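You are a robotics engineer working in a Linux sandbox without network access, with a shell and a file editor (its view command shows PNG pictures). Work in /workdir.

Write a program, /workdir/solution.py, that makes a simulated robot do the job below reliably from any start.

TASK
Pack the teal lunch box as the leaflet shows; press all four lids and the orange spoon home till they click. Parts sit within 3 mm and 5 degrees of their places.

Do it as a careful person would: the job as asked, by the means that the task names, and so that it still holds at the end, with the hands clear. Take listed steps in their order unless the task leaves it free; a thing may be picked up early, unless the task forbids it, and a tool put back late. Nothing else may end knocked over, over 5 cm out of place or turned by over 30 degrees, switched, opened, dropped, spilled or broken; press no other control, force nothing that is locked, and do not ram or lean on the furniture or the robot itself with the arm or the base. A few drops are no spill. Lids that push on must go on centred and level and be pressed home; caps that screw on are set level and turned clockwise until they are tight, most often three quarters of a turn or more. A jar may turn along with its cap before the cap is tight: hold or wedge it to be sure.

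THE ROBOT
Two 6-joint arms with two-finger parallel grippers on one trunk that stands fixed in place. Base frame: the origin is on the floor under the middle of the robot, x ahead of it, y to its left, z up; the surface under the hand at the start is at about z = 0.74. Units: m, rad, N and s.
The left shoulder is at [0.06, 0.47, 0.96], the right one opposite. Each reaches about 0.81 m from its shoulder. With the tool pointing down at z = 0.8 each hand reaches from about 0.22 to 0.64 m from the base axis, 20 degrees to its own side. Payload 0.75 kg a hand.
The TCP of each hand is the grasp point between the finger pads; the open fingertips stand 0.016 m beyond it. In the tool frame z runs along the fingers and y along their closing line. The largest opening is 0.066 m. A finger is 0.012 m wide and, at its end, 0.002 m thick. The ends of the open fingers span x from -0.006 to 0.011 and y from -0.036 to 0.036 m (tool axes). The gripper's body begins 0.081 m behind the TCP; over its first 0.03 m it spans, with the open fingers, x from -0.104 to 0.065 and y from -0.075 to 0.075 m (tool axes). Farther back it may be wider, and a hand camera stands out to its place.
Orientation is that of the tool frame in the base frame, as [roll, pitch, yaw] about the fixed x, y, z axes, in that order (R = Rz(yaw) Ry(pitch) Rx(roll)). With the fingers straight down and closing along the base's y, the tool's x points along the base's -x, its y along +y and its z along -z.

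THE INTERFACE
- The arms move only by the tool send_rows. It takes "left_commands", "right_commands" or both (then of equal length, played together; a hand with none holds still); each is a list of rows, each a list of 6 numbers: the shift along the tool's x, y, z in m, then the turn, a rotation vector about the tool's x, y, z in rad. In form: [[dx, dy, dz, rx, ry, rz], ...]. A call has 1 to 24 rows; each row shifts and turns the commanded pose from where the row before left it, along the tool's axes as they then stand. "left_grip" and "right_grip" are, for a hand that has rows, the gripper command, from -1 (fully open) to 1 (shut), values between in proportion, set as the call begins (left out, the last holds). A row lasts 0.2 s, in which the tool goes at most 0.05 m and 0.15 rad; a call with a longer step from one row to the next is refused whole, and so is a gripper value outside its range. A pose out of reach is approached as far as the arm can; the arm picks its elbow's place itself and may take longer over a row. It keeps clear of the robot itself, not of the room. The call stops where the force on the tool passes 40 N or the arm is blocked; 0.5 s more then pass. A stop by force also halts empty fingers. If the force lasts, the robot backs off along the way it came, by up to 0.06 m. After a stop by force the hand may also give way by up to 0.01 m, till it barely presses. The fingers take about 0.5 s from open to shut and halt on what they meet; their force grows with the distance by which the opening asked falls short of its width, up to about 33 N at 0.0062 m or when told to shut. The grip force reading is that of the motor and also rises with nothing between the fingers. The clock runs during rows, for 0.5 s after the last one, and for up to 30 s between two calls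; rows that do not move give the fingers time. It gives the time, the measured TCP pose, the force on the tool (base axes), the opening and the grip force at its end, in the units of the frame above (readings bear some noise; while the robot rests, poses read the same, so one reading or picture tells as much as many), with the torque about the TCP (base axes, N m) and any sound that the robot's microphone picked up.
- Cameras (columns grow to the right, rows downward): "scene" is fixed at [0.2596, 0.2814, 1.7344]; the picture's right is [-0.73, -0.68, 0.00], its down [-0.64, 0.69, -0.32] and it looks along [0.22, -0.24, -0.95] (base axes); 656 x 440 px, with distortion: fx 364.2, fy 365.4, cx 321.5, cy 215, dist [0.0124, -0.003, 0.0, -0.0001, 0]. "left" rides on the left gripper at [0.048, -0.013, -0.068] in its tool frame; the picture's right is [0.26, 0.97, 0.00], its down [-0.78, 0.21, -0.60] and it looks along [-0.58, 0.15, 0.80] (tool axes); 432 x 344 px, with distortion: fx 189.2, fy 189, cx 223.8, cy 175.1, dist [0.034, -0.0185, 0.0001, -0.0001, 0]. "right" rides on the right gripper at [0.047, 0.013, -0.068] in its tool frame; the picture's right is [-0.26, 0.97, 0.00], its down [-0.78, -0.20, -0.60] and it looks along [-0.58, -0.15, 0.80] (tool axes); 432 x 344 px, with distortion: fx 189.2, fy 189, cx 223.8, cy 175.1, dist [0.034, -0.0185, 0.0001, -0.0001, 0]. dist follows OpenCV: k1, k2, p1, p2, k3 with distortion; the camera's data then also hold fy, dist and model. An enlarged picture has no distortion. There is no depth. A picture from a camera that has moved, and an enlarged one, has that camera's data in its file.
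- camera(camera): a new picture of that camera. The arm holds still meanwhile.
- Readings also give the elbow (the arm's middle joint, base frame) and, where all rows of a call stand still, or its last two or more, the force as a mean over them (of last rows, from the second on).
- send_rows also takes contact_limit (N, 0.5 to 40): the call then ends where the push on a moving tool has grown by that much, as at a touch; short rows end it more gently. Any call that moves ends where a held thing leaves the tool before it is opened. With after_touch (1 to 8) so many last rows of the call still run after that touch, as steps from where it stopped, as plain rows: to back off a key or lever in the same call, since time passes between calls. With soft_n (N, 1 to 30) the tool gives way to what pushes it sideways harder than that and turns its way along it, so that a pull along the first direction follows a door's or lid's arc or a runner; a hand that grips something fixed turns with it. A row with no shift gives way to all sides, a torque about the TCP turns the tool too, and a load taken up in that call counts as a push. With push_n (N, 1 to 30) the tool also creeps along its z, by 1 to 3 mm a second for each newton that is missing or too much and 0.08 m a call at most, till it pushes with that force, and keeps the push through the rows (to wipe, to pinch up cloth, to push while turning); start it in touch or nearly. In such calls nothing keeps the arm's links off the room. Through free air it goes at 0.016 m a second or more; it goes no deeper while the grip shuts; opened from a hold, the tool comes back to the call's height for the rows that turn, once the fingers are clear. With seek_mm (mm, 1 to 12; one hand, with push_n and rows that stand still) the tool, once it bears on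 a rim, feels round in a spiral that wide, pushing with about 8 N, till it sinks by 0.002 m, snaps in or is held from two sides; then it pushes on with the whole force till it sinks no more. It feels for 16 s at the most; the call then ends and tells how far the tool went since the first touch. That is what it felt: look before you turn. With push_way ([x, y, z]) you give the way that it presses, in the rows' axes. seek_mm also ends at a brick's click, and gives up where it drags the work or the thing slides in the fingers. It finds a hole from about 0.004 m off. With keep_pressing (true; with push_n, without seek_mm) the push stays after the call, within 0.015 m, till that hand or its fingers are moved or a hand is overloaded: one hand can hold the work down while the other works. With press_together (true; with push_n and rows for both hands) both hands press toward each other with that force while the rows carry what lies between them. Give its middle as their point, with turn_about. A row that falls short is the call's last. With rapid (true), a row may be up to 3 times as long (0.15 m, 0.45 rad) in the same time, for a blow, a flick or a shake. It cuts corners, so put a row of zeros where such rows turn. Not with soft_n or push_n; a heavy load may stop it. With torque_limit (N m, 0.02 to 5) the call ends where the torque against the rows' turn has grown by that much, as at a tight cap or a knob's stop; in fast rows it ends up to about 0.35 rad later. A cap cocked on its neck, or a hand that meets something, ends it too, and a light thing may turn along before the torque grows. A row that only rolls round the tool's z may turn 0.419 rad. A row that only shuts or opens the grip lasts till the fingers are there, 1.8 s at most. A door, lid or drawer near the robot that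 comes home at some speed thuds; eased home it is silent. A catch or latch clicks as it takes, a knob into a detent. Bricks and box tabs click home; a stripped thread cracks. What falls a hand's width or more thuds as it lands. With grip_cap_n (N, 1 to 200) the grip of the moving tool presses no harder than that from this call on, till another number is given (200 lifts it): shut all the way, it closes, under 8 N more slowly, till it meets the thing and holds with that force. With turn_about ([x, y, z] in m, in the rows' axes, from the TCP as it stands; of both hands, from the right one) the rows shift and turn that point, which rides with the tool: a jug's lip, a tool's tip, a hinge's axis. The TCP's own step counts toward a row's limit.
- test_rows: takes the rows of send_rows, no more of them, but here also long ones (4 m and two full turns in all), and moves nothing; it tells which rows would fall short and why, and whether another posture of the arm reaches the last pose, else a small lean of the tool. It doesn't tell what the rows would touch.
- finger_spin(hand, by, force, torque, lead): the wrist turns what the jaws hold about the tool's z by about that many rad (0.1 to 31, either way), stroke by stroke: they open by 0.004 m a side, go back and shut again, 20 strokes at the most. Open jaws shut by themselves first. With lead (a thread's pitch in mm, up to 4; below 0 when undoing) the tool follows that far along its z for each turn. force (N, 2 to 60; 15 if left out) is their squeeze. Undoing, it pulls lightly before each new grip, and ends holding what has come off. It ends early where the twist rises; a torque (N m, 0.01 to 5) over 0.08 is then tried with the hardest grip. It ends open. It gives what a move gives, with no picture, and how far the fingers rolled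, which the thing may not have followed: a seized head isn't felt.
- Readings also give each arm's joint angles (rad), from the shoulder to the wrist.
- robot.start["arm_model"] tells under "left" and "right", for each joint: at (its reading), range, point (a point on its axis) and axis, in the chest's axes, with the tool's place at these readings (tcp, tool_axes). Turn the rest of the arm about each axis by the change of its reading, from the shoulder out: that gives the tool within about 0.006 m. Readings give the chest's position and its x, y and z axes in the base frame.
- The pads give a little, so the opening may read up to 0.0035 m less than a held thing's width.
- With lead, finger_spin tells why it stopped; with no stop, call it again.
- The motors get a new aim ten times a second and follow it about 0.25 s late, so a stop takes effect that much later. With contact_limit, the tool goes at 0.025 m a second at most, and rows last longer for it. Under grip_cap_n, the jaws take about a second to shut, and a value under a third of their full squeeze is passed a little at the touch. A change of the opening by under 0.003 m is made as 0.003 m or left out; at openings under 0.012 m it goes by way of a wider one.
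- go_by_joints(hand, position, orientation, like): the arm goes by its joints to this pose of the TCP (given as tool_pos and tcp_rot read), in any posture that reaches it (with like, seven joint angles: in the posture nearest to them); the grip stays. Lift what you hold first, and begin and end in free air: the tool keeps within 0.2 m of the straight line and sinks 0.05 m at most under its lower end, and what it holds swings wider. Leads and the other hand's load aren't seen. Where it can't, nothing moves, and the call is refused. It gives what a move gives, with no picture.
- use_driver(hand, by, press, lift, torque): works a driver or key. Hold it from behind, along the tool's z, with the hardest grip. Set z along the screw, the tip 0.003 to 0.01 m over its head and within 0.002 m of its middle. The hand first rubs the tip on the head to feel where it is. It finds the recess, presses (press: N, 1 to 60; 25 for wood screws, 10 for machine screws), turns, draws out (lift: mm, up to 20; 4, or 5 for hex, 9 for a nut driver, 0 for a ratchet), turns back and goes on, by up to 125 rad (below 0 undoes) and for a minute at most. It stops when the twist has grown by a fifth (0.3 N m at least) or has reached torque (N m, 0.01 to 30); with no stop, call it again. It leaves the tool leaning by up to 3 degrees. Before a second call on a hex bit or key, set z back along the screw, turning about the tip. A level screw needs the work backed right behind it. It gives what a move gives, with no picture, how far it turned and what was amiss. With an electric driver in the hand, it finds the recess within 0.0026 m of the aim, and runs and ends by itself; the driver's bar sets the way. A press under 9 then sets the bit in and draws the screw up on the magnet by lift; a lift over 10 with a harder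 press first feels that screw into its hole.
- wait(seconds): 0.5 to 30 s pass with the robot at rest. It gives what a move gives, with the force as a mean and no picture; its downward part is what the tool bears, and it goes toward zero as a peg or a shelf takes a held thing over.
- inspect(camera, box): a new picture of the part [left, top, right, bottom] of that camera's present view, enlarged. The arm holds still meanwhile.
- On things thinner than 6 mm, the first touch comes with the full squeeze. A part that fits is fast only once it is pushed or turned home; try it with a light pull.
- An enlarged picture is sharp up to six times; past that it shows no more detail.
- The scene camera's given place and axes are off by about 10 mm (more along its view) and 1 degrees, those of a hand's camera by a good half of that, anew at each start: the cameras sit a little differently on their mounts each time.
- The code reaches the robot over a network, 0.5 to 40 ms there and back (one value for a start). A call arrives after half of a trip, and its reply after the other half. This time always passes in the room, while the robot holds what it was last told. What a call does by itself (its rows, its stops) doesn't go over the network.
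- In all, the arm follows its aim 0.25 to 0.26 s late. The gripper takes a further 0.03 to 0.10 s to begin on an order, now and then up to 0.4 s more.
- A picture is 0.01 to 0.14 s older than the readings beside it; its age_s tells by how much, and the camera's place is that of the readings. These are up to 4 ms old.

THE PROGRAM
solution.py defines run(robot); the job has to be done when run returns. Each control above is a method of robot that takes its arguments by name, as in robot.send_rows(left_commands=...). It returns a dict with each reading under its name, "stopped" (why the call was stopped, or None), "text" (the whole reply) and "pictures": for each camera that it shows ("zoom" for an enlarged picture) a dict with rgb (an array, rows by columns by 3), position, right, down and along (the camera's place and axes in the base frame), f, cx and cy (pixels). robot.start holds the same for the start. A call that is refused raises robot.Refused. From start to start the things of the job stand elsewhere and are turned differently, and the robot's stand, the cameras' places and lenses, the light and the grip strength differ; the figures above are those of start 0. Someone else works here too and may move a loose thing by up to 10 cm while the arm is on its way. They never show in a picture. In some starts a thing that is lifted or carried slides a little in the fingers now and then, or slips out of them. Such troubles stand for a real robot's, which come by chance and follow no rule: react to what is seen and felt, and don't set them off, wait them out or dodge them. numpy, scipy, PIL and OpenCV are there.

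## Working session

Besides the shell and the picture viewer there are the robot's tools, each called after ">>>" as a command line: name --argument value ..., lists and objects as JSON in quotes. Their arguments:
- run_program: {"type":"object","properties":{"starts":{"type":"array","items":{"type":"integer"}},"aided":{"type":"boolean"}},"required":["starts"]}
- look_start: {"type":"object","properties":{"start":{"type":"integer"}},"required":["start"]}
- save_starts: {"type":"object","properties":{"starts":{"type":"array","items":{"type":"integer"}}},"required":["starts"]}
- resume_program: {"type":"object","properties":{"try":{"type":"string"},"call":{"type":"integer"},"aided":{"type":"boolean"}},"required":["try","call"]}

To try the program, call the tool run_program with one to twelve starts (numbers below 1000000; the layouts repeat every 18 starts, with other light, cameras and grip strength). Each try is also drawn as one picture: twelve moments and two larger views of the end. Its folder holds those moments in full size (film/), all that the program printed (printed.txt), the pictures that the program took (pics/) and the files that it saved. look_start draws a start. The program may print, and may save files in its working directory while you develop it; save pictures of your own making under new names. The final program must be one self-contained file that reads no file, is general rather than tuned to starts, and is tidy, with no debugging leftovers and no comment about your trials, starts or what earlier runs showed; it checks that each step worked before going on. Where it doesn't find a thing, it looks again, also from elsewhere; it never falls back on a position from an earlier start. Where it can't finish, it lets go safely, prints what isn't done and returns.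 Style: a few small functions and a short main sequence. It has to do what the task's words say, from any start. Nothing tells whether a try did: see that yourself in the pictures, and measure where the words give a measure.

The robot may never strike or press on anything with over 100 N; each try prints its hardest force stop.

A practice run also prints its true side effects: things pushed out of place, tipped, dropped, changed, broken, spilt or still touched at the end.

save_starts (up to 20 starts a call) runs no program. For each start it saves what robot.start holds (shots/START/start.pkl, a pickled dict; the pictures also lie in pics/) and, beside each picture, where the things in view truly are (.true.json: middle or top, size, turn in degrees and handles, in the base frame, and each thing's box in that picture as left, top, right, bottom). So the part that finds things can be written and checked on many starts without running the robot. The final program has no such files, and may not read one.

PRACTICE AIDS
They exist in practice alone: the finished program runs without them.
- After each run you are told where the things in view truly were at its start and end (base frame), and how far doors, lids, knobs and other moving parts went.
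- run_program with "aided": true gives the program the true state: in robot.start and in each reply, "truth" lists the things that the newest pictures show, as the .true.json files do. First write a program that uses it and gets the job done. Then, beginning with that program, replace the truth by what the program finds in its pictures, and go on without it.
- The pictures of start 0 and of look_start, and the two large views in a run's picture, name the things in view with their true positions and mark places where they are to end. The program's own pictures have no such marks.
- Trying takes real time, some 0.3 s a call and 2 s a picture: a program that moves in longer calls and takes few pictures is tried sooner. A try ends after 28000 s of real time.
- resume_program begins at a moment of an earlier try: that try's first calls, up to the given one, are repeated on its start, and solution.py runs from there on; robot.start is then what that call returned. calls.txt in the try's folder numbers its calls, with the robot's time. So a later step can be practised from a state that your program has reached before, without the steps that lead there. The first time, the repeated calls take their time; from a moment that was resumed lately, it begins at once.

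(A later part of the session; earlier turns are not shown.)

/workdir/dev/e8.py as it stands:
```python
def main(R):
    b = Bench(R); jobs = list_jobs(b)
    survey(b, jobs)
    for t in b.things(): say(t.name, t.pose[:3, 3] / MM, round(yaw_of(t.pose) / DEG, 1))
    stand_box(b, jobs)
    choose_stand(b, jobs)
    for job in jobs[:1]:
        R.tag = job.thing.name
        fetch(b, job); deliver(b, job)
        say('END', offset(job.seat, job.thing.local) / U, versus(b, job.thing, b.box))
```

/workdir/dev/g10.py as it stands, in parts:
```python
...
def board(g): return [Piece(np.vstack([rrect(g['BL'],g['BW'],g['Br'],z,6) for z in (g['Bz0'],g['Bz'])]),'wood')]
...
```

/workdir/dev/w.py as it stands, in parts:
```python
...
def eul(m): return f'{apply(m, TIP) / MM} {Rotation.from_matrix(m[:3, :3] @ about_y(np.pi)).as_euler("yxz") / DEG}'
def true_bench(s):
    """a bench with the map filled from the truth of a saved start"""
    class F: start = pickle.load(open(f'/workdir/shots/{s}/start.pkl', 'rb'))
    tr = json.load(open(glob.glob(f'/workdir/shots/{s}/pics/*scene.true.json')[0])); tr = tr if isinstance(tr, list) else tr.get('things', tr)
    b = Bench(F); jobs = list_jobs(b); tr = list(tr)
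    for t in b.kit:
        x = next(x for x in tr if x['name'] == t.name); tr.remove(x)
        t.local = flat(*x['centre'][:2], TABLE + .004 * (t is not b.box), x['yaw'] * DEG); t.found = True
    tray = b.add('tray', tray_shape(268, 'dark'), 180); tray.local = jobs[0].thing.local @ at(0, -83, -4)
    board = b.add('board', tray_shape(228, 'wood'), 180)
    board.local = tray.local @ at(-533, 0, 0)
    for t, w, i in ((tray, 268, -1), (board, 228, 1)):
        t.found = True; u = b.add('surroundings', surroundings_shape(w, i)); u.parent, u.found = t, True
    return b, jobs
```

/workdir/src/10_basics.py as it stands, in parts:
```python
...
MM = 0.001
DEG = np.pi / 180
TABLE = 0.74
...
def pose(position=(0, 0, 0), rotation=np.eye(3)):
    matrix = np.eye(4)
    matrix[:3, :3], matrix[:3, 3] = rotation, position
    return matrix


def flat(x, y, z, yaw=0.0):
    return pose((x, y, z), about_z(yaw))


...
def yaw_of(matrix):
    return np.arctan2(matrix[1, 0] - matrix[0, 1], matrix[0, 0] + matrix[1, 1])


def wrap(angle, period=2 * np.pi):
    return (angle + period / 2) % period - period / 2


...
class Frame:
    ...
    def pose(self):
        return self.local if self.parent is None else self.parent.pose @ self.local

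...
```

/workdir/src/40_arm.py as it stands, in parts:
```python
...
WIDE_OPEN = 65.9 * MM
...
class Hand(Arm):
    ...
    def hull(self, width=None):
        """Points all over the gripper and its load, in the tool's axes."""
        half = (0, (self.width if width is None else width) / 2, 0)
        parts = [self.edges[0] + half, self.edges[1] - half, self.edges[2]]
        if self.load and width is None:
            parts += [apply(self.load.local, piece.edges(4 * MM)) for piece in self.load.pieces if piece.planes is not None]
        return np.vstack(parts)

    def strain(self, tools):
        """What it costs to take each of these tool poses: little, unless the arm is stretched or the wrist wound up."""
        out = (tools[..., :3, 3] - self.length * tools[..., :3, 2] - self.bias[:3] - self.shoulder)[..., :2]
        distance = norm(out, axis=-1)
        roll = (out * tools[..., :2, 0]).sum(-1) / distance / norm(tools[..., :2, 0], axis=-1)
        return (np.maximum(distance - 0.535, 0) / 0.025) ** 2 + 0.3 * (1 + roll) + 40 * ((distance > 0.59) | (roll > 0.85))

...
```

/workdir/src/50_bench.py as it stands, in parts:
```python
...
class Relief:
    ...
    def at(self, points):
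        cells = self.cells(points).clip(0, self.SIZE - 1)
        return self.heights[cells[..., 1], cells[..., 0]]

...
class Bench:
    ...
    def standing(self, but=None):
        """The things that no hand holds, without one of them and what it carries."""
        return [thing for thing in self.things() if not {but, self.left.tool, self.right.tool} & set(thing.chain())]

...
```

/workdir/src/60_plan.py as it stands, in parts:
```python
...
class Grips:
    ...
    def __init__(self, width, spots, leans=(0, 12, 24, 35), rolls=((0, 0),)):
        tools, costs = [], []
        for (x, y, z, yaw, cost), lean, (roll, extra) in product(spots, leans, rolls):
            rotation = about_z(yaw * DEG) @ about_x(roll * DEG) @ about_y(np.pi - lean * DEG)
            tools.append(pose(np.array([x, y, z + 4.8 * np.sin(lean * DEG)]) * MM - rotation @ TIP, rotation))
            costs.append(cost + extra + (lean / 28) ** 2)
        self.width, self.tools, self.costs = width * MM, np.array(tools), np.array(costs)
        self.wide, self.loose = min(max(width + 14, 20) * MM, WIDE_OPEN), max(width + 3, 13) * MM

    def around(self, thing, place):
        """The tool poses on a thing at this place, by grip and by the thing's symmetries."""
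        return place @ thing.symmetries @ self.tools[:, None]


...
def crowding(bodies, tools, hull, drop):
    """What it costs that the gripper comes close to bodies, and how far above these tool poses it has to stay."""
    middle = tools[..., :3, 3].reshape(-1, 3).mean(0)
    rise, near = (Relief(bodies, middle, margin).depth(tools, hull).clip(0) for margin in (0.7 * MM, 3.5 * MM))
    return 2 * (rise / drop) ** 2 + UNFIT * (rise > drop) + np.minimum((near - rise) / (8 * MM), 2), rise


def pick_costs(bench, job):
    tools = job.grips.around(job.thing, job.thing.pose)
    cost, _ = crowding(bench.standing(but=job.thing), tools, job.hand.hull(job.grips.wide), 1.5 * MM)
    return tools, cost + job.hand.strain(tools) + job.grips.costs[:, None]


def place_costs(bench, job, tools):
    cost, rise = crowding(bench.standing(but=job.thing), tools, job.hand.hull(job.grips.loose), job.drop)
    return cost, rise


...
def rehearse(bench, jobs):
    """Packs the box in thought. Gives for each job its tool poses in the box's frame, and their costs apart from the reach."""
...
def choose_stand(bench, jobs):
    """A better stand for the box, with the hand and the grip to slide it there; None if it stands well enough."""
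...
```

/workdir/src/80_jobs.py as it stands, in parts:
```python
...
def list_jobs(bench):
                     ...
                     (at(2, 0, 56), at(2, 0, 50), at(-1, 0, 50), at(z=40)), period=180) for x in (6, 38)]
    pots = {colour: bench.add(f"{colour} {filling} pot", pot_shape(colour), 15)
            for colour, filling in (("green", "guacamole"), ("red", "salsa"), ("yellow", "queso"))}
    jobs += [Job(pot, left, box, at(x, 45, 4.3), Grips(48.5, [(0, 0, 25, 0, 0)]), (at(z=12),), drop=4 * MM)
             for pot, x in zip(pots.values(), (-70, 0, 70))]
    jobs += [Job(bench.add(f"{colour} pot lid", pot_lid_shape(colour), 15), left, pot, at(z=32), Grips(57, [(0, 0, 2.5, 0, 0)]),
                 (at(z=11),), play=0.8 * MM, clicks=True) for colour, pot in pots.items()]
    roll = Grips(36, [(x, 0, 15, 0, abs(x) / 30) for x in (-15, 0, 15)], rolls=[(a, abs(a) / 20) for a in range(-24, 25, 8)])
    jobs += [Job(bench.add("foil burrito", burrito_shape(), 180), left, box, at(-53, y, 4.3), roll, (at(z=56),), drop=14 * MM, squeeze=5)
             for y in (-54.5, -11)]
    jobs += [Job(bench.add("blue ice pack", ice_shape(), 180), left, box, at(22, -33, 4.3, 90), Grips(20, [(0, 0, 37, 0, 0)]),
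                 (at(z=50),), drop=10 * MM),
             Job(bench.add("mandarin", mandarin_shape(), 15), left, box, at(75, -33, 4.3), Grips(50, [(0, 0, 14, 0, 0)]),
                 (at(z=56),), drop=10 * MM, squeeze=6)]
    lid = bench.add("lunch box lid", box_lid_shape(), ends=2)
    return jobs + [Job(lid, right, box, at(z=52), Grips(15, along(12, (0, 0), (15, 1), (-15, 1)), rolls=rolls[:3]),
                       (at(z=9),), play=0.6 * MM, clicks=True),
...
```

```bash
cd /workdir; ./p <<'EOF'
from w import *
for s in (0,13,3):
    b,jobs=true_bench(s)
    r=choose_stand(b,jobs); b.box.local=r[2]
    for j in jobs:
        T,c=pick_costs(b,j); i=np.unravel_index(c.argmin(),c.shape)
        cr,rise=crowding(b.standing(but=j.thing),T,j.hand.hull(j.grips.wide),.0015)
        tools=j.grips.around(j.thing,j.place); pc,pr=place_costs(b,j,tools); st=j.hand.strain(tools)
        tot=c.min(1,keepdims=True)+pc+st; k=np.unravel_index(tot.argmin(),tot.shape)
        print(s,j.thing.name[:12].ljust(12),'pick %.1f'%c.min(),'minstrain %.1f'%j.hand.strain(T).min(),'minrise %.1f'%(rise.min()*1000),'| place minrise %.1f'%(pr.min()*1000),'| total %.1f rise %.1f'%(tot.min(),pr[k]*1000),eul(j.grips.tools[k[0]]),k[1])
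        j.thing.local,j.thing.parent=j.seat,j.host
EOF
```

```text
0 long divider pick 0.2 minstrain 0.2 minrise 0.0 | place minrise 0.0 | total 0.5 rise 0.0 [-20.   0.  31.] [-12.   0. 180.] 0
0 short divide pick 1.4 minstrain 0.2 minrise 0.0 | place minrise 0.0 | total 1.5 rise 0.0 [ 0.    0.   31.95] [-24.   0.  -0.] 0
0 short divide pick 0.4 minstrain 0.2 minrise 0.0 | place minrise 0.0 | total 0.5 rise 0.0 [ 0.  0. 30.] [-0.  0. -0.] 0
0 green guacam pick 1.6 minstrain 0.0 minrise 0.0 | place minrise 0.0 | total 44.5 rise 4.3 [ 0.    0.   27.75] [-35.   0.  -0.] 7
0 red salsa po pick 0.7 minstrain 0.0 minrise 0.0 | place minrise 0.0 | total 0.9 rise 0.0 [ 0.    0.   26.95] [-24.   0.  -0.] 6
0 yellow queso pick 1.6 minstrain 0.0 minrise 0.0 | place minrise 0.0 | total 45.3 rise 4.3 [ 0.    0.   27.75] [-35.   0.  -0.] 5
0 green pot li pick 0.0 minstrain 0.0 minrise 0.0 | place minrise 0.0 | total 0.3 rise 0.0 [0.  0.  2.5] [-0.  0. -0.] 4
0 red pot lid  pick 0.0 minstrain 0.0 minrise 0.0 | place minrise 0.0 | total 0.2 rise 0.0 [0.  0.  3.5] [-12.   0.  -0.] 4
0 yellow pot l pick 0.0 minstrain 0.0 minrise 0.0 | place minrise 0.0 | total 2.1 rise 0.0 [0.   0.   4.45] [-24.   0.  -0.] 4
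0 foil burrito pick 0.2 minstrain 0.1 minrise 0.0 | place minrise 2.1 | total 3.5 rise 3.0 [ 0.  0. 15.] [ -0. -24.  -0.] 0
0 foil burrito pick 0.1 minstrain 0.1 minrise 0.0 | place minrise 14.2 | total 44.5 rise 14.4 [ 0.  0. 15.] [-0. 24. -0.] 0
0 blue ice pac pick 0.0 minstrain 0.0 minrise 0.0 | place minrise 5.8 | total 1.6 rise 5.8 [ 0.  0. 38.] [-12.   0.  -0.] 0
0 mandarin     pick 0.0 minstrain 0.0 minrise 0.0 | place minrise 4.8 | total 2.9 rise 9.4 [ 0.    0.   15.95] [-24.   0.  -0.] 23
0 lunch box li pick 0.2 minstrain 0.2 minrise 0.0 | place minrise 0.0 | total 0.3 rise 0.0 [ 0.  0. 12.] [ -0.   0. 180.] 0
0 orange spoon pick 0.2 minstrain 0.2 minrise 0.0 | place minrise 0.0 | total 0.2 rise 0.0 [-20.    0.    1.5] [ -0.   0. 180.] 0
13 long divider pick 1.3 minstrain 0.2 minrise 0.0 | place minrise 0.0 | total 1.5 rise 0.0 [65.  0. 31.] [-12.   0. 180.] 0
13 short divide pick 7.6 minstrain 1.7 minrise 0.0 | place minrise 0.0 | total 8.3 rise 5.0 [16.    0.   32.75] [-35.  -5. 180.] 1
13 short divide pick 3.8 minstrain 0.5 minrise 0.0 | place minrise 0.0 | total 4.0 rise 0.0 [ 0.    0.   31.95] [-24.  -5.  -0.] 0
13 green guacam pick 1.6 minstrain 0.0 minrise 0.0 | place minrise 0.0 | total 44.4 rise 4.3 [ 0.    0.   27.75] [-35.   0.  -0.] 7
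13 red salsa po pick 797.5 minstrain 0.0 minrise 29.2 | place minrise 0.0 | total 797.6 rise 0.2 [ 0.    0.   27.75] [-35.   0.  -0.] 6
13 yellow queso pick 3.6 minstrain 0.0 minrise 0.0 | place minrise 0.0 | total 46.3 rise 4.3 [ 0.    0.   27.75] [-35.   0.  -0.] 5
13 green pot li pick 0.2 minstrain 0.0 minrise 0.0 | place minrise 0.0 | total 0.4 rise 0.0 [0.  0.  2.5] [-0.  0. -0.] 4
13 red pot lid  pick 0.0 minstrain 0.0 minrise 0.0 | place minrise 0.0 | total 0.2 rise 0.0 [0.  0.  3.5] [-12.   0.  -0.] 4
13 yellow pot l pick 0.2 minstrain 0.0 minrise 0.0 | place minrise 0.0 | total 0.8 rise 0.0 [0.   0.   4.45] [-24.   0.  -0.] 4
13 foil burrito pick 0.3 minstrain 0.2 minrise 0.0 | place minrise 1.4 | total 3.6 rise 1.4 [ 0.  0. 15.] [ -0. -24.  -0.] 0
13 foil burrito pick 0.2 minstrain 0.2 minrise 0.0 | place minrise 14.2 | total 44.6 rise 14.4 [ 0.  0. 15.] [-0. 24. -0.] 0
13 blue ice pac pick 0.1 minstrain 0.1 minrise 0.0 | place minrise 9.0 | total 1.9 rise 9.0 [ 0.  0. 37.] [-0.  0. -0.] 0
13 mandarin     pick 0.0 minstrain 0.0 minrise 0.0 | place minrise 4.1 | total 1.7 rise 7.1 [ 0.  0. 15.] [-12.   0.  -0.] 23
13 lunch box li pick 0.1 minstrain 0.1 minrise 0.0 | place minrise 0.0 | total 1.2 rise 0.0 [ 0.    0.   13.95] [-24.   0. 180.] 0
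13 orange spoon pick 0.4 minstrain 0.1 minrise 0.0 | place minrise 0.0 | total 0.8 rise 0.0 [-20.    0.    2.5] [-12.   0. 180.] 0
3 long divider pick 2.2 minstrain 0.2 minrise 0.0 | place minrise 0.0 | total 2.7 rise 0.0 [65.    0.   31.95] [-24.   0. 180.] 0
3 short divide pick 13.4 minstrain 4.6 minrise 0.0 | place minrise 0.0 | total 57.2 rise 7.3 [-16.     0.    33.27] [-43.  -5.  -0.] 0
3 short divide pick 6.1 minstrain 1.2 minrise 0.0 | place minrise 0.0 | total 8.2 rise 5.0 [16.    0.   32.75] [-35.  -5. 180.] 1
3 green guacam pick 0.7 minstrain 0.0 minrise 0.0 | place minrise 0.0 | total 1.1 rise 0.0 [ 0.    0.   26.95] [-24.   0.  -0.] 7
3 red salsa po pick 0.7 minstrain 0.0 minrise 0.0 | place minrise 0.0 | total 0.9 rise 0.0 [ 0.    0.   26.95] [-24.   0.  -0.] 6
3 yellow queso pick 0.7 minstrain 0.0 minrise 0.0 | place minrise 0.0 | total 1.0 rise 0.0 [ 0.    0.   26.95] [-24.   0.  -0.] 5
3 green pot li pick 0.0 minstrain 0.0 minrise 0.0 | place minrise 0.0 | total 0.3 rise 0.0 [0.  0.  2.5] [-0.  0. -0.] 4
3 red pot lid  pick 0.0 minstrain 0.0 minrise 0.0 | place minrise 0.0 | total 0.0 rise 0.0 [0.  0.  2.5] [-0.  0. -0.] 5
3 yellow pot l pick 0.0 minstrain 0.0 minrise 0.0 | place minrise 0.0 | total 0.2 rise 0.0 [0.  0.  3.5] [-12.   0.  -0.] 4
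3 foil burrito pick 0.3 minstrain 0.3 minrise 0.0 | place minrise 1.4 | total 3.6 rise 1.4 [ 0.  0. 15.] [ -0. -24.  -0.] 0
3 foil burrito pick 0.3 minstrain 0.3 minrise 0.0 | place minrise 14.2 | total 44.7 rise 14.4 [ 0.  0. 15.] [-0. 24. -0.] 0
3 blue ice pac pick 0.1 minstrain 0.1 minrise 0.0 | place minrise 9.0 | total 1.9 rise 9.0 [ 0.  0. 37.] [-0.  0. -0.] 0
3 mandarin     pick 0.0 minstrain 0.0 minrise 0.0 | place minrise 4.1 | total 1.4 rise 4.1 [ 0.  0. 15.] [-12.   0.  -0.] 22
3 lunch box li pick 0.1 minstrain 0.1 minrise 0.0 | place minrise 0.0 | total 3.1 rise 0.0 [ 0.    0.   14.75] [-35.   0. 180.] 0
3 orange spoon pick 0.9 minstrain 0.2 minrise 0.0 | place minrise 0.0 | total 1.8 rise 0.0 [-20.     0.     4.25] [-35.   0. 180.] 0
```

```bash
cd /workdir; python3 - <<'EOF'
s=open('dev/w.py').read()
s=s.replace("    board.local = tray.local @ at(-533, 0, 0)\n","""    pots = np.mean([j.thing.pose[:3, 3] for j in jobs[3:6]], 0); y = wrap(yaw_of(jobs[9].thing.pose) + np.pi / 2, np.pi) - np.pi / 2
    board.local = flat(*pots[:2], TABLE, y) @ at(0, -133)
""")
open('dev/w.py','w').write(s)
s=open('src/60_plan.py').read()
s=s.replace("min(max(width + 14, 20) * MM, WIDE_OPEN)","min(max(width + 11, 20) * MM, WIDE_OPEN)")
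open('src/60_plan.py','w').write(s)
s=open('src/80_jobs.py').read()
s=s.replace("drop=14 * MM, squeeze=5","drop=18 * MM, squeeze=5")
open('src/80_jobs.py','w').write(s)
EOF
./p <<'EOF'
from w import *
for s in range(18):
    b,jobs=true_bench(s); out=[]
    for i,j in enumerate(jobs):
        T,c=rehearse(b,[j])[0]; tot=(c+j.hand.strain(b.box.pose@T)).min() if len(c) else 99
        if i==0 or (tot>12 and i<14):
            r=choose_stand(b,jobs[i:])
            if r: b.box.local=r[2]; out.append(f'[{r[0].side[0]} {r[2][0,3]*1000:.0f} {r[2][1,3]*1000:.0f} {yaw_of(r[2])/DEG:.0f}]')
            T,c=rehearse(b,[j])[0]; tot=(c+j.hand.strain(b.box.pose@T)).min() if len(c) else 99
        out.append('%.1f'%tot)
        j.thing.local,j.thing.parent=j.seat,j.host
    print(s,' '.join(out))
EOF
```

```text
0 [l 367 3 -90] 1.0 1.5 0.5 1.2 0.8 4.6 0.3 0.5 2.6 3.5 3.6 1.5 3.2 0.4 0.3
1 [r 348 15 -92] 0.9 0.6 0.4 1.1 0.3 2.1 0.3 0.2 1.1 3.5 3.7 1.9 2.7 0.4 0.4
2 [l 353 34 -96] 1.0 1.2 0.4 0.5 0.2 1.1 0.3 0.2 0.8 3.6 3.7 1.3 1.7 0.5 0.3
3 [l 400 104 -87] 2.9 116.3 8.6 0.6 0.2 0.6 0.3 0.0 0.3 3.6 3.9 1.9 1.4 3.7 1.8
4 [l 357 132 -88] 2.4 10.0 4.3 1.1 0.2 0.4 0.3 0.0 0.2 3.6 3.8 1.8 1.4 3.4 1.8
5 [r 402 18 -91] 1.5 3.9 2.1 1.3 1.0 5.1 0.4 0.8 2.7 3.7 3.6 1.8 3.6 1.0 0.5
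6 [r 367 11 -96] 1.0 1.1 0.4 1.1 0.5 2.9 0.3 0.3 1.6 3.6 3.8 1.5 3.0 0.4 0.4
7 [r 398 25 1] 2.2 1.3 1.1 1.0 0.0 0.4 0.3 0.1 0.6 3.5 7.3 2.5 4.3 2.0 0.8
8 [l 435 78 -83] 3.2 6.3 2.4 1.1 0.3 2.2 0.3 0.2 1.1 3.5 4.0 1.9 2.5 4.5 1.9
9 [r 363 19 -92] 1.0 1.1 0.4 1.1 0.3 2.3 0.3 0.2 1.2 3.5 3.9 2.0 3.0 0.4 0.4
10 [r 398 35 -177] 1.6 1.8 1.2 1.4 0.5 0.5 1.2 0.5 0.3 6.8 3.8 1.7 1.8 2.1 5.5
11 [l 379 15 -3] 1.6 0.5 0.5 0.7 0.0 0.4 0.3 0.0 0.6 3.6 6.4 2.6 4.0 1.5 0.6
12 [l 391 37 -84] 1.5 1.2 0.5 1.2 0.3 3.0 0.3 0.2 1.5 3.5 3.6 1.5 3.0 1.1 0.5
13 [l 402 63 -93] 1.9 10.6 5.1 1.0 0.3 1.2 0.3 0.2 0.8 3.6 3.8 1.8 1.8 1.8 1.0
14 [r 378 -3 -106] 0.7 1.3 0.4 0.6 0.9 3.7 0.6 0.8 1.9 4.7 3.7 2.0 3.8 0.4 0.4
15 2.6 2.3 1.9 69.1 99.0 4.7 60.4 5.2 5.0 99.0 99.0 99.0 2.3 3.8 50.4
16 [l 379 137 -84] 3.2 12.1 4.9 0.5 0.0 0.5 0.3 0.0 0.2 3.6 3.8 1.3 1.4 5.5 2.6
17 [l 372 25 -4] 2.4 1.8 0.5 0.5 0.0 0.4 0.3 0.0 0.6 3.6 5.0 1.9 3.2 1.8 0.6
```

```bash
cd /workdir; ./mk dev/e8.py
```

```text
(no output)
```

>>> run_program --starts '[0,3,15,7]' --aided true

```text
start 0: the program ran to its end; ended at 127 s after 76 calls; force stops 0; side effects: none; picture: runs/012_start0/film.png
truly, at the start (base frame, m): teal lunch box middle [0.475, -0.005, 0.769], turned -90.0 degrees; long divider middle [0.525, -0.283, 0.767], turned -85.0 degrees; short divider middle [0.577, -0.218, 0.767], turned -85.0 degrees; short divider middle [0.586, -0.338, 0.767], turned -85.0 degrees; green guacamole pot middle [0.59, 0.177, 0.764], turned 2.0 degrees; red salsa pot middle [0.558, 0.326, 0.764], turned 115.0 degrees; yellow queso pot middle [0.587, 0.253, 0.764], turned 2.0 degrees; foil burrito middle [0.415, 0.291, 0.762], turned -88.0 degrees; foil burrito middle [0.34, 0.288, 0.762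], turned -88.0 degrees; blue ice pack middle [0.319, 0.178, 0.766], turned 125.0 degrees; mandarin middle [0.421, 0.178, 0.762], turned 2.0 degrees; green pot lid middle [0.503, 0.25, 0.749], turned 2.0 degrees; red pot lid middle [0.506, 0.174, 0.749], turned 2.0 degrees; yellow pot lid middle [0.478, 0.329, 0.749], turned -84.0 degrees; lunch box lid middle [0.362, -0.295, 0.757], turned -85.0 degrees; orange spoon middle [0.481, -0.286, 0.749], turned -85.0 degrees
truly, at the end (base frame, m): teal lunch box middle [0.383, 0.005, 0.769], turned -90.0 degrees; long divider middle [0.419, 0.019, 0.778], turned -93.0 degrees; short divider middle [0.577, -0.218, 0.767], turned -85.0 degrees; short divider middle [0.586, -0.338, 0.767], turned -85.0 degrees; green guacamole pot middle [0.59, 0.177, 0.764], turned 2.0 degrees; red salsa pot middle [0.558, 0.326, 0.764], turned 115.0 degrees; yellow queso pot middle [0.587, 0.253, 0.764], turned 2.0 degrees; foil burrito middle [0.415, 0.291, 0.762], turned -88.0 degrees; foil burrito middle [0.34, 0.288, 0.762], turned -88.0 degrees; blue ice pack middle [0.319, 0.178, 0.766], turned 125.0 degrees; mandarin middle [0.421, 0.178, 0.762], turned 2.0 degrees; green pot lid middle [0.503, 0.25, 0.749], turned 2.0 degrees; red pot lid middle [0.506, 0.174, 0.749], turned 2.0 degrees; yellow pot lid middle [0.478, 0.329, 0.749], turned -84.0 degrees; lunch box lid middle [0.362, -0.295, 0.757], turned -85.0 degrees; orange spoon middle [0.481, -0.286, 0.749], turned -85.0 degrees

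start 3: the program ran to its end; ended at 159 s after 87 calls; force stops 0; side effects: none; picture: runs/012_start3/film.png
truly, at the start (base frame, m): teal lunch box middle [0.532, 0.136, 0.769], turned -93.0 degrees; long divider middle [0.571, -0.142, 0.767], turned -87.0 degrees; short divider middle [0.625, -0.079, 0.767], turned -87.0 degrees; short divider middle [0.63, -0.199, 0.767], turned -87.0 degrees; green guacamole pot middle [0.624, 0.324, 0.764], turned -1.0 degrees; red salsa pot middle [0.626, 0.476, 0.764], turned -1.0 degrees; yellow queso pot middle [0.625, 0.4, 0.764], turned -1.0 degrees; foil burrito middle [0.455, 0.447, 0.762], turned -91.0 degrees; foil burrito middle [0.38, 0.448, 0.762], turned -91.0 degrees; blue ice pack middle [0.36, 0.32, 0.766], turned -150.0 degrees; mandarin middle [0.456, 0.334, 0.762], turned -1.0 degrees; green pot lid middle [0.541, 0.401, 0.749], turned -1.0 degrees; red pot lid middle [0.54, 0.325, 0.749], turned -1.0 degrees; yellow pot lid middle [0.542, 0.477, 0.749], turned -1.0 degrees; lunch box lid middle [0.408, -0.15, 0.757], turned -87.0 degrees; orange spoon middle [0.527, -0.144, 0.749], turned -87.0 degrees
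truly, at the end (base frame, m): teal lunch box middle [0.418, 0.109, 0.769], turned -92.0 degrees; long divider middle [0.444, 0.107, 0.772], turned -94.0 degrees; short divider middle [0.624, -0.079, 0.767], turned -87.0 degrees; short divider middle [0.63, -0.199, 0.767], turned -87.0 degrees; green guacamole pot middle [0.624, 0.324, 0.764], turned -1.0 degrees; red salsa pot middle [0.626, 0.476, 0.764], turned -1.0 degrees; yellow queso pot middle [0.625, 0.4, 0.764], turned -1.0 degrees; foil burrito middle [0.455, 0.447, 0.762], turned -91.0 degrees; foil burrito middle [0.38, 0.448, 0.762], turned -91.0 degrees; blue ice pack middle [0.36, 0.32, 0.766], turned -150.0 degrees; mandarin middle [0.456, 0.334, 0.762], turned -1.0 degrees; green pot lid middle [0.541, 0.401, 0.749], turned -1.0 degrees; red pot lid middle [0.54, 0.325, 0.749], turned -1.0 degrees; yellow pot lid middle [0.542, 0.477, 0.749], turned -1.0 degrees; lunch box lid middle [0.408, -0.15, 0.757], turned -87.0 degrees; orange spoon middle [0.526, -0.144, 0.749], turned -87.0 degrees

start 15: the program ran to its end; ended at 140 s after 83 calls; force stops 0; side effects: none; picture: runs/012_start15/film.png
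truly, at the start (base frame, m): teal lunch box middle [0.492, -0.014, 0.769], turned 169.0 degrees; long divider middle [0.511, -0.294, 0.767], turned -96.0 degrees; short divider middle [0.574, -0.241, 0.767], turned -96.0 degrees; short divider middle [0.561, -0.36, 0.767], turned -96.0 degrees; green guacamole pot middle [0.563, 0.171, 0.764], turned 2.0 degrees; red salsa pot middle [0.57, 0.328, 0.764], turned 169.0 degrees; yellow queso pot middle [0.56, 0.247, 0.764], turned 2.0 degrees; foil burrito middle [0.381, 0.265, 0.762], turned 145.0 degrees; foil burrito middle [0.279, 0.266, 0.762], turned 85.0 degrees; blue ice pack middle [0.307, 0.17, 0.766], turned 2.0 degrees; mandarin middle [0.394, 0.173, 0.762], turned 2.0 degrees; green pot lid middle [0.476, 0.244, 0.749], turned 2.0 degrees; red pot lid middle [0.479, 0.168, 0.749], turned 2.0 degrees; yellow pot lid middle [0.473, 0.32, 0.749], turned 2.0 degrees; lunch box lid middle [0.349, -0.277, 0.757], turned -96.0 degrees; orange spoon middle [0.467, -0.29, 0.749], turned -96.0 degrees
truly, at the end (base frame, m): teal lunch box middle [0.418, 0.012, 0.769], turned 173.0 degrees; long divider middle [0.418, 0.002, 0.767], turned 173.0 degrees; short divider middle [0.574, -0.241, 0.767], turned -96.0 degrees; short divider middle [0.561, -0.36, 0.767], turned -96.0 degrees; green guacamole pot middle [0.563, 0.171, 0.764], turned 2.0 degrees; red salsa pot middle [0.57, 0.328, 0.764], turned 169.0 degrees; yellow queso pot middle [0.56, 0.247, 0.764], turned 2.0 degrees; foil burrito middle [0.381, 0.265, 0.762], turned 145.0 degrees; foil burrito middle [0.279, 0.266, 0.762], turned 85.0 degrees; blue ice pack middle [0.307, 0.17, 0.766], turned 2.0 degrees; mandarin middle [0.394, 0.173,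 0.762], turned 2.0 degrees; green pot lid middle [0.476, 0.244, 0.749], turned 2.0 degrees; red pot lid middle [0.479, 0.168, 0.749], turned 2.0 degrees; yellow pot lid middle [0.473, 0.32, 0.749], turned 2.0 degrees; lunch box lid middle [0.349, -0.277, 0.757], turned -96.0 degrees; orange spoon middle [0.467, -0.29, 0.749], turned -96.0 degrees

start 7: the program ran to its end; ended at 143 s after 83 calls; force stops 0; side effects: none; picture: runs/012_start7/film.png
truly, at the start (base frame, m): teal lunch box middle [0.47, -0.015, 0.769], turned 19.0 degrees; long divider middle [0.524, -0.283, 0.767], turned -87.0 degrees; short divider middle [0.578, -0.221, 0.767], turned -87.0 degrees; short divider middle [0.583, -0.341, 0.767], turned -87.0 degrees; green guacamole pot middle [0.573, 0.176, 0.764], turned 5.0 degrees; red salsa pot middle [0.561, 0.328, 0.764], turned 5.0 degrees; yellow queso pot middle [0.567, 0.252, 0.764], turned 5.0 degrees; foil burrito middle [0.394, 0.283, 0.762], turned -85.0 degrees; foil burrito middle [0.319, 0.277, 0.762], turned -85.0 degrees; blue ice pack middle [0.308, 0.171, 0.766], turned -32.0 degrees; mandarin middle [0.405, 0.171, 0.762], turned 5.0 degrees; green pot lid middle [0.484, 0.245, 0.749], turned 5.0 degrees; red pot lid middle [0.49, 0.17, 0.749], turned 5.0 degrees; yellow pot lid middle [0.478, 0.321, 0.749], turned 5.0 degrees; lunch box lid middle [0.361, -0.291, 0.757], turned -87.0 degrees; orange spoon middle [0.48, -0.285, 0.749], turned -87.0 degrees
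truly, at the end (base frame, m): teal lunch box middle [0.41, 0.03, 0.769], turned -1.0 degrees; long divider middle [0.41, 0.041, 0.803], turned -2.0 degrees; short divider middle [0.581, -0.221, 0.767], turned -88.0 degrees; short divider middle [0.585, -0.341, 0.767], turned -88.0 degrees; green guacamole pot middle [0.573, 0.176, 0.764], turned 5.0 degrees; red salsa pot middle [0.561, 0.328, 0.764], turned 5.0 degrees; yellow queso pot middle [0.567, 0.252, 0.764], turned 5.0 degrees; foil burrito middle [0.394, 0.283, 0.762], turned -85.0 degrees; foil burrito middle [0.319, 0.277, 0.762], turned -85.0 degrees; blue ice pack middle [0.308, 0.171, 0.766], turned -32.0 degrees; mandarin middle [0.405, 0.171, 0.762], turned 5.0 degrees; green pot lid middle [0.484, 0.245, 0.749], turned 5.0 degrees; red pot lid middle [0.49, 0.17, 0.749], turned 5.0 degrees; yellow pot lid middle [0.478, 0.321, 0.749], turned 5.0 degrees; lunch box lid middle [0.363, -0.29, 0.757], turned -88.0 degrees; orange spoon middle [0.482, -0.286, 0.749], turned -88.0 degrees
```

```bash
cd /workdir; cut -c1-260 runs/012_start0/log.txt
```

```text
[1 0] seek left   
[2 3]    !! {"left joints allow a turn about the tool's z of": [2.967, -2.967]} []
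[3 3]    !! {'0.98 times; it has an f, cx and cy of its own': ''} []
[4 3]    !! {'1.25 times; it has an f, cx and cy of its own': ''} []
[4 3]   look l [0. 0. 0. 0. 0. 0.] 
[4 3]   look l [-2.13 -5.13  0.15  0.66 -0.27  0.02] boa:0.89/99
[4 3]   look l [ 0.01 -0.02  0.01 -0.   -0.   -0.  ] tealunbox:0.83/19 boa:0.89/99
[4 3]   seek -> True cpu 1.6
[4 3] seek left    
[5 9]    !! {"right joints allow a turn about the tool's z of": [3.142, -2.967]} []
[6 11]    !! {"left joints allow a turn about the tool's z of": [2.793, -3.142]} []
[7 11]    !! {'1.87 times; it has an f, cx and cy of its own': ''} []
[7 11]   look l [ 6.36  3.57  0.71 -0.23  1.15 -0.54] tealunbox:0.76/17 boa:0.84/161
[7 11]   look l [-0.    0.    0.   -0.01  0.01 -0.  ] tealunbox:0.76/17 greguapot:0.80/21 boa:0.85/154
[7 11]   look l [ 0.    0.01  0.01 -0.    0.01  0.  ] tealunbox:0.76/17 greguapot:0.76/21 redsalpot:0.82/24 boa:0.86/154
[7 11]   look l [ 0.01  0.01  0.02 -0.01  0.    0.  ] tealunbox:0.76/17 greguapot:0.76/21 redsalpot:0.82/24 yelquepot:0.81/22 boa:0.88/149
[7 11]   look l [ 0.    0.01  0.02 -0.01  0.    0.  ] tealunbox:0.71/17 greguapot:0.76/21 redsalpot:0.79/24 yelquepot:0.77/22 grepotlid:0.82/24 boa:0.88/149
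[7 11]   look l [ 0.    0.01  0.02 -0.01  0.    0.  ] tealunbox:0.76/17 greguapot:0.80/21 redsalpot:0.82/24 yelquepot:0.77/22 grepotlid:0.82/24 redpotlid:0.85/23 boa:0.88/149
[7 11]   look l [ 0.    0.01  0.03 -0.01  0.    0.  ] tealunbox:0.71/17 greguapot:0.80/21 redsalpot:0.81/23 yelquepot:0.81/22 grepotlid:0.82/24 redpotlid:0.85/23 yelpotlid:0.73/26 boa:0.88/149
[7 11]   look l [ 0.    0.01  0.03 -0.01  0.    0.  ] tealunbox:0.71/17 greguapot:0.80/21 redsalpot:0.81/23 yelquepot:0.81/22 grepotlid:0.82/24 redpotlid:0.85/23 yelpotlid:0.73/26 foibur:0.83/44 boa:0.88/149
[7 11]   look l [-0.    0.01  0.03 -0.01  0.    0.  ] tealunbox:0.71/17 greguapot:0.76/21 redsalpot:0.81/23 yelquepot:0.81/22 grepotlid:0.82/24 redpotlid:0.85/23 yelpotlid:0.73/26 foibur:0.83/44 foibur:0.67/38 boa:0.88/149
[7 11]   look l [-0.    0.01  0.04 -0.    0.    0.  ] tealunbox:0.71/17 greguapot:0.76/21 redsalpot:0.81/23 yelquepot:0.81/22 grepotlid:0.82/24 redpotlid:0.85/23 yelpotlid:0.73/26 foibur:0.83/44 foibur:0.67/38 bluicepac:0.79/35 boa:0.88/147
[7 11]   look l [-0.    0.01  0.04 -0.01  0.    0.  ] tealunbox:0.67/17 greguapot:0.76/21 redsalpot:0.81/23 yelquepot:0.81/22 grepotlid:0.82/24 redpotlid:0.85/23 yelpotlid:0.73/26 foibur:0.83/44 foibur:0.67/38 bluicepac:0.79/35 man:0.82/24 boa:0.89/147
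[7 11]   seek -> True cpu 2.2
[7 11] seek right   
[8 16]    !! {"left joints allow a turn about the tool's z of": [2.967, -3.142]} []
[9 19]    !! {"right joints allow a turn about the tool's z of": [2.967, -2.967]} []
[10 19]    !! {'0.98 times; it has an f, cx and cy of its own': ''} []
[11 19]    !! {'1.26 times; it has an f, cx and cy of its own': ''} []
[11 19]   look r [ 2.28 -2.95  6.11  1.14 -0.56 -0.92] tealunbox:0.80/16 bluicepac:0.86/24 boa:0.79/34
[11 19]   look r [ 0.02  0.01 -0.07  0.01  0.   -0.  ] tealunbox:0.81/17 bluicepac:0.86/24 boa:0.84/34 tra:0.92/92
[11 19]   seek -> True cpu 0.8
[11 19] seek right    
[12 22]    !! {"right joints allow a turn about the tool's z of": [2.967, -2.967]} []
[13 22]    !! {'1.89 times; it has an f, cx and cy of its own': ''} []
[13 22]   look r [ 5.75 -3.21 -3.36  0.11 -0.19  0.19] tra:0.95/179
[13 22]   look r [-0.03  0.01 -0.    0.    0.01  0.01] londiv:0.89/34 tra:0.94/179
[13 22]   look r [-0.03  0.    0.02  0.    0.    0.01] londiv:0.89/34 shodiv:0.81/17 tra:0.95/168
[13 22]   look r [-0.03 -0.    0.03  0.01 -0.    0.01] londiv:0.89/34 shodiv:0.81/17 shodiv:0.74/15 tra:0.95/157
[13 22]   look r [-0.06 -0.03  0.11  0.    0.    0.01] londiv:0.89/34 shodiv:0.81/17 shodiv:0.53/15 lunboxlid:0.92/199 tra:0.95/158
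[13 22]   look r [-0.05 -0.03  0.1   0.   -0.    0.01] londiv:0.89/34 shodiv:0.81/17 shodiv:0.53/15 lunboxlid:0.93/199 oraspo:0.89/43 tra:0.95/157
[13 22]   seek -> True cpu 3.2
[13 22] teal lunch box [473.87 -13.54 740.  ] -89.3
[13 22] long divider [ 532.23 -288.93  744.  ] -84.3
[13 22] short divider [ 596.16 -343.89  744.  ] -84.2
[13 22] short divider [ 584.08 -222.68  744.  ] -84.0
[13 22] green guacamole pot [586.01 170.64 744.  ] 10.8
[13 22] red salsa pot [549.29 318.21 744.  ] -0.4
[13 22] yellow queso pot [580.4  246.49 744.  ] 11.0
[13 22] green pot lid [497.95 240.87 744.  ] 0.4
[13 22] red pot lid [502.6  164.93 744.  ] 9.6
[13 22] yellow pot lid [470.75 319.32 744.  ] -0.5
[13 22] foil burrito [335.96 276.16 744.  ] 93.3
[13 22] foil burrito [411.57 282.93 744.  ] 92.3
[13 22] blue ice pack [317.02 166.76 744.  ] 125.2
[13 22] mandarin [418.13 168.32 744.  ] 0.2
[13 22] lunch box lid [ 367.7 -304.7  744. ] -84.5
[13 22] orange spoon [ 486.04 -294.34  744.  ] -84.7
[13 22] board [449.9  238.57 740.  ] -86.5
[13 22] surroundings [449.9  238.57 740.  ] -86.5
[13 22] tray [ 452.19 -297.44  740.  ] -84.5
[13 22] surroundings [ 452.19 -297.44  740.  ] -84.5
[13 22] choose_stand 
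[13 22]   choose_stand -> (array([473.87, -13.54]), -89, ('left', '[-75.  -77.5  48. ] [-0.  0. -0.]', array([377.87,  -5.54]), -89)) cpu 2.0
[14 31]    !! {"right joints allow a turn about the tool's z of": [2.967, -2.967]} []
[15 32]    !! {"left joints allow a turn about the tool's z of": [2.967, -3.142]} []
[15 32]   grip l 65.9 -> 65.9 0.1
[16 36]    !! {"left joints allow a turn about the tool's z of": [2.269, -3.665]} []
[17 36]    !! {'0.98 times; it has an f, cx and cy of its own': ''} []
[17 36]   look l [-0.46 -3.04  3.54  0.19 -1.21 -1.42] tealunbox:0.77/61 londiv:0.64/10 lunboxlid:0.82/84 oraspo:0.58/15 boa:0.85/23 tra:0.89/52
[18 38]    !! {"left joints allow a turn about the tool's z of": [2.269, -3.665]} []
[18 38]   swoop [-0.48 -0.08 -1.1  -0.2   0.03 -0.38] dq [-0.28 -0.61  5.28  3.15 -6.63 -8.61]
[19 38]    !! {'0.98 times; it has an f, cx and cy of its own': ''} []
[19 38]   look l [-0.12  0.15  0.15  0.02 -0.09 -0.05] tealunbox:0.82/69 lunboxlid:0.83/83 oraspo:0.60/11 boa:0.86/25 tra:0.90/48
[20 40]    !! {"left joints allow a turn about the tool's z of": [2.269, -3.665]} []
[20 40]   grip l 20.0 -> 20.2 0.1
[21 41]    !! {"left joints allow a turn about the tool's z of": [2.269, -3.665]} []
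[21 41]   lower True [ 0.13  0.77  0.09 -0.   -0.13 -0.18]
[22 42]    !! {"left joints allow a turn about the tool's z of": [2.269, -3.665]} []
[22 42]   grip l 0.0 -> 2.5 32.9
[23 45]    !! {"left joints allow a turn about the tool's z of": [2.443, -3.491]} []
[24 46]    !! {"left joints allow a turn about the tool's z of": [2.443, -3.491]} []
[25 47]    !! {"left joints allow a turn about the tool's z of": [2.443, -3.491]} []
[25 47]   grip l 13.0 -> 13.7 0.1
[26 49]    !! {"left joints allow a turn about the tool's z of": [2.443, -3.491]} []
[26 49] find_again teal lunch box
[27 50]    !! {"right joints allow a turn about the tool's z of": [2.967, -2.967]} []
[27 50]   grip r 65.9 -> 65.9 0.2
[27 50] seek right   
[28 52]    !! {"right joints allow a turn about the tool's z of": [2.967, -2.967]} []
[29 52]    !! {'1.86 times; it has an f, cx and cy of its own': ''} []
[29 52]   look r [-3.51 -0.71  3.89  0.37  1.26  0.11] londiv:0.73/11 greguapot:0.60/11 grepotlid:0.75/12 redpotlid:0.76/13 lunboxlid:0.87/74 oraspo:0.72/14 boa:0.75/16 tra:0.88/64
[29 52]   look r [-0.04 -0.02  0.04 -0.    0.01 -0.  ] tealunbox:0.86/24 londiv:0.73/11 greguapot:0.53/11 grepotlid:0.75/12 redpotlid:0.76/13 lunboxlid:0.84/73 oraspo:0.74/15 boa:0.75/16 tra:0.88/64
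[29 52]   seek -> True cpu 1.0
[29 52] choose_stand 
[29 52]   choose_stand -> (array([382.74,  -3.51]), -89, None) cpu 1.6
[29 52] fetch long divider
[29 52] choose_grip long divider
[29 52]   choose_grip -> [-20.     0.    31.95] [-24.   0. 180.] cpu 0.1
[30 59]    !! {"left joints allow a turn about the tool's z of": [2.967, -3.142]} []
[31 60]    !! {"right joints allow a turn about the tool's z of": [2.967, -2.967]} []
[31 60]   grip r 65.9 -> 65.9 0.0
[32 64]    !! {"right joints allow a turn about the tool's z of": [4.712, -1.396]} []
[33 64]    !! {'0.98 times; it has an f, cx and cy of its own': ''} []
[33 64]   look r [ 3.65 -1.35 -3.21 -0.05  0.02 -1.06] tealunbox:0.73/11 shodiv:0.86/31 shodiv:0.81/23 greguapot:0.76/13 redpotlid:0.73/11 oraspo:0.83/48 boa:0.74/19 tra:0.55/60
[34 67]    !! {"right joints allow a turn about the tool's z of": [4.712, -1.222]} []
[34 67]   swoop [-1.72  1.09 -2.43  0.25  0.29 -0.27] dq [ 0.95  2.74  6.    8.51 -5.19 -1.28]
[35 70]    !! {"right joints allow a turn about the tool's z of": [4.712, -1.222]} []
[35 70]   swoop [-0.06  0.37  0.1   0.06 -0.13  0.2 ] dq [ 0.49 -0.65  1.16  1.36 -1.51 -4.62]
[36 70]    !! {'0.98 times; it has an f, cx and cy of its own': ''} []
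[36 70]   look r [-0.71 -0.32 -0.54 -0.06 -0.35 -0.1 ] tealunbox:0.76/13 shodiv:0.62/12 shodiv:0.68/18 greguapot:0.72/14 redpotlid:0.60/11 oraspo:0.86/55 boa:0.74/19 tra:0.88/30
[37 71]    !! {"right joints allow a turn about the tool's z of": [4.712, -1.222]} []
[37 71]   grip r 20.0 -> 20.2 0.1
[38 72]    !! {"right joints allow a turn about the tool's z of": [4.712, -1.222]} []
[38 72]   lower True [-0.    0.3   0.64  0.16 -0.02 -0.08]
[39 73]    !! {"right joints allow a turn about the tool's z of": [4.712, -1.222]} []
[39 73]   grip r 0.0 -> 1.9 33.2
[40 75]    !! {"right joints allow a turn about the tool's z of": [4.712, -1.396]} []
[40 75] deliver long divider
[40 75] choose_seat long divider
[40 75]   choose_seat -> (0, np.float64(0.0)) cpu 0.0
[41 79]    !! {"right joints allow a turn about the tool's z of": [3.84, -2.094]} []
[42 79]    !! {'2.12 times; it has an f, cx and cy of its own': ''} []
[43 79]    !! {'0.98 times; it has an f, cx and cy of its own': ''} []
[43 79]   look l [ 0.21 -0.32 -2.66  1.01 -0.31  0.57] r [-8.1  -2.38  1.24  0.89  0.44 -0.32] tealunbox:0.77/83 londiv:0.79/15 greguapot:0.73/11 redpotlid:0.81/27 bluicepac:0.90/45 man:0.85/44 boa:0.68/77 tra:0.50/22
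[43 79]     in hand [36.13  0.16 37.5 ] [179.91  24.15   0.12]  in box [ 9.96  3.17 83.13 -0.68  1.43  0.22] true [ 6.  1. 78.] yaw 0.0
[44 82]    !! {"right joints allow a turn about the tool's z of": [3.84, -2.094]} []
[44 82]   swoop [ 1.42 -1.82 -0.91 -0.51 -0.35 -0.26] dq [  0.57   1.06  -0.1  -14.28  -0.4   10.46]
[45 85]    !! {"right joints allow a turn about the tool's z of": [3.84, -2.094]} []
[45 85]   swoop [ 1.26 -0.22  0.97 -0.22 -0.25 -0.07] dq [ 0.54  0.97 -5.87 -8.59  3.84  6.06]
[46 87]    !! {"right joints allow a turn about the tool's z of": [3.84, -2.094]} []
[46 87]   swoop [-0.46 -1.25 -0.92 -0.35  0.    0.17] dq [ 0.67  0.57  1.27 -4.35  3.    0.09]
[47 90]    !! {"right joints allow a turn about the tool's z of": [3.84, -2.094]} []
[47 90]   swoop [-0.71  0.82  1.02  0.13  0.31  0.03] dq [-0.51  1.08 -5.26  5.67  6.44 -1.08]
[48 90]    !! {'2.59 times; it has an f, cx and cy of its own': ''} []
[49 90]    !! {'0.98 times; it has an f, cx and cy of its own': ''} []
[49 90]   look l [-0.01  0.07 -0.14  0.04  0.03  0.01] r [-0.1  -0.43 -0.    0.03 -0.01 -0.13] tealunbox:0.56/73 londiv:0.85/23 bluicepac:0.89/41 man:0.78/28 boa:0.91/70 tra:0.67/17
[49 90]     in hand [36.58  0.22 37.17] [-179.87   24.66    0.31]  in box [ 3.58 11.58 67.84 -0.16  1.16 -0.17] true [-3. 10. 62.] yaw 0.0
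[50 93]    !! {"right joints allow a turn about the tool's z of": [3.84, -2.094]} []
[50 93]   swoop [-0.23  1.11 -0.4   0.33 -0.09  0.11] dq [ 0.49 -1.01  4.21  5.38 -7.52 -6.11]
[51 96]    !! {"right joints allow a turn about the tool's z of": [3.84, -2.094]} []
[51 96]   swoop [ 0.65 -0.23  0.79 -0.08 -0.25 -0.18] dq [ 0.85 -2.08  0.89 -6.27 -2.06  5.88]
[52 98]    !! {"right joints allow a turn about the tool's z of": [3.84, -2.094]} []
[52 98]   swoop [-0.47  0.8   0.26 -0.01 -0.09  0.45] dq [ 1.72  0.99 -2.82  0.22  2.59 -5.89]
[53 101]    !! {"right joints allow a turn about the tool's z of": [3.84, -2.094]} []
[53 101]   swoop [ 0.53 -1.45  0.04 -0.15  0.14 -0.29] dq [-2.25 -0.61  0.62 -1.57  2.56  4.53]
[54 101]    !! {'2.59 times; it has an f, cx and cy of its own': ''} []
[55 101]    !! {'0.98 times; it has an f, cx and cy of its own': ''} []
[55 101]   look l [ 0.01  0.01 -0.06  0.01  0.01  0.01] r [ 0.   -0.03  0.02  0.02  0.   -0.08] tealunbox:0.56/73 londiv:0.85/23 bluicepac:0.91/41 man:0.88/28 boa:0.87/66 tra:0.67/17
[55 101]     in hand [36.7   0.3  36.77] [179.7   24.63   0.15]  in box [ 4.58 13.18 64.61 -0.52  1.4  -0.2 ] true [-2. 11. 59.] yaw 0.0
[56 104]    !! {"right joints allow a turn about the tool's z of": [3.84, -2.094]} []
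[56 104]   swoop [ 0.48  0.04 -0.11  0.37 -0.1  -0.13] dq [ -1.7   -3.88   8.76   5.69 -10.31  -4.9 ]
[57 106]    !! {"right joints allow a turn about the tool's z of": [3.84, -2.094]} []
[57 106]   swoop [ 0.86 -0.09 -0.13 -0.33  0.31 -0.02] dq [ -1.61   8.79 -17.03  -2.56  15.84   4.61]
[58 109]    !! {"right joints allow a turn about the tool's z of": [3.84, -2.094]} []
[58 109]   swoop [-0.76  1.41  2.38  0.35 -0.13  0.44] dq [ 1.39 -5.08  2.14  5.3  -0.95 -9.17]
[59 112]    !! {"right joints allow a turn about the tool's z of": [3.84, -2.094]} []
[59 112]   swoop [-0.28  0.37 -0.03 -0.21  0.14  0.  ] dq [ 0.96  4.2  -8.38 -2.64  7.84  4.5 ]
[60 112]    !! {'2.60 times; it has an f, cx and cy of its own': ''} []
[61 112]    !! {'0.98 times; it has an f, cx and cy of its own': ''} []
[61 112]   look l [ 0.01  0.01 -0.01 -0.    0.01  0.01] r [ 0.25  0.29 -0.1  -0.   -0.05 -0.04] tealunbox:0.56/73 londiv:0.85/23 bluicepac:0.89/43 man:0.88/28 boa:0.85/70 tra:0.79/15
[61 112]     in hand [37.37  0.41 38.09] [-178.55   22.78    1.15]  in box [ 1.34 12.49 62.61  1.24  3.14 -0.92] true [-6. 11. 55.] yaw 0.0
[62 114]    !! {"right joints allow a turn about the tool's z of": [3.84, -2.094]} []
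[62 114]   swoop [-0.42  0.27 -0.53  0.23 -0.23 -0.18] dq [  1.3   -5.24  12.22   0.45 -13.38   0.53]
[63 117]    !! {"right joints allow a turn about the tool's z of": [3.84, -2.094]} []
[63 117]   swoop [-0.01  0.32 -0.89 -0.11  0.13 -0.04] dq [ 0.2   4.84 -6.3  -0.54  3.94  2.44]
[64 117]    !! {'2.60 times; it has an f, cx and cy of its own': ''} []
[65 117]    !! {'0.98 times; it has an f, cx and cy of its own': ''} []
[65 117]   look l [ 0.04 -0.04  0.01 -0.01 -0.    0.01] r [-0.18  0.3  -0.29  0.02  0.01 -0.  ] tealunbox:0.56/73 londiv:0.86/24 bluicepac:0.89/42 man:0.88/28 boa:0.86/69 tra:0.74/15
[65 117]     in hand [37.21  0.29 40.58] [179.93  21.18   0.28]  in box [ 0.24 12.31 60.87 -1.32  3.02  0.74] true [-7. 11. 56.] yaw 1.0
[66 119]    !! {"right joints allow a turn about the tool's z of": [3.84, -2.094]} []
[67 120]    !! {"right joints allow a turn about the tool's z of": [3.84, -2.269]} []
[68 120]    !! {"right joints allow a turn about the tool's z of": [3.84, -2.094]} []
[69 121]    !! {"right joints allow a turn about the tool's z of": [3.84, -2.269]} []
[69 121]   lower False [ 4.44 -0.28 47.17  0.71 -0.68 -0.15]
[70 121]    !! {'2.67 times; it has an f, cx and cy of its own': ''} []
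[71 121]    !! {'0.98 times; it has an f, cx and cy of its own': ''} []
[71 121]   look l [ 0.01 -0.02 -0.01 -0.01  0.   -0.  ] r [-0.37  0.87 -0.11  0.07 -0.08  0.02] tealunbox:0.56/75 londiv:0.87/27 bluicepac:0.91/43 man:0.83/26 boa:0.87/50 tra:0.67/11
[71 121]     in hand [36.53 -0.23 43.07] [179.01  17.     0.01]  in box [-2.98 17.85 47.55 -0.07  4.96  0.26] true [-10.  15.  42.] yaw 0.0
[72 122]    !! {"right joints allow a turn about the tool's z of": [3.84, -2.269]} []
[73 124]    !! {"right joints allow a turn about the tool's z of": [3.84, -2.269]} []
[73 124]   grip r 13.0 -> 13.9 0.1
[74 125]    !! {"right joints allow a turn about the tool's z of": [3.84, -2.269]} []
[75 127]    !! {"right joints allow a turn about the tool's z of": [3.84, -2.269]} []
[75 127]   grip r 65.9 -> 65.9 0.1
[76 127]    !! {'2.70 times; it has an f, cx and cy of its own': ''} []
[77 127]    !! {'0.98 times; it has an f, cx and cy of its own': ''} []
[77 127]   look l [ 0.02  0.01 -0.01  0.    0.   -0.  ] r [-0.03 -0.1  -0.14 -0.06  0.01  0.01] tealunbox:0.49/102 londiv:0.03/61 redsalpot:0.33/17 grepotlid:0.43/17 yelpotlid:0.56/14 foibur:0.27/18 foibur:0.30/16 bluicepac:0.92/49 man:0.72/35 boa:0.88/76 tra:
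[77 127] END [0. 0. 0. 0. 0. 0.] true [-14.  36.   9.] yaw -3.0
[77 127] cpu 15.993099543
```

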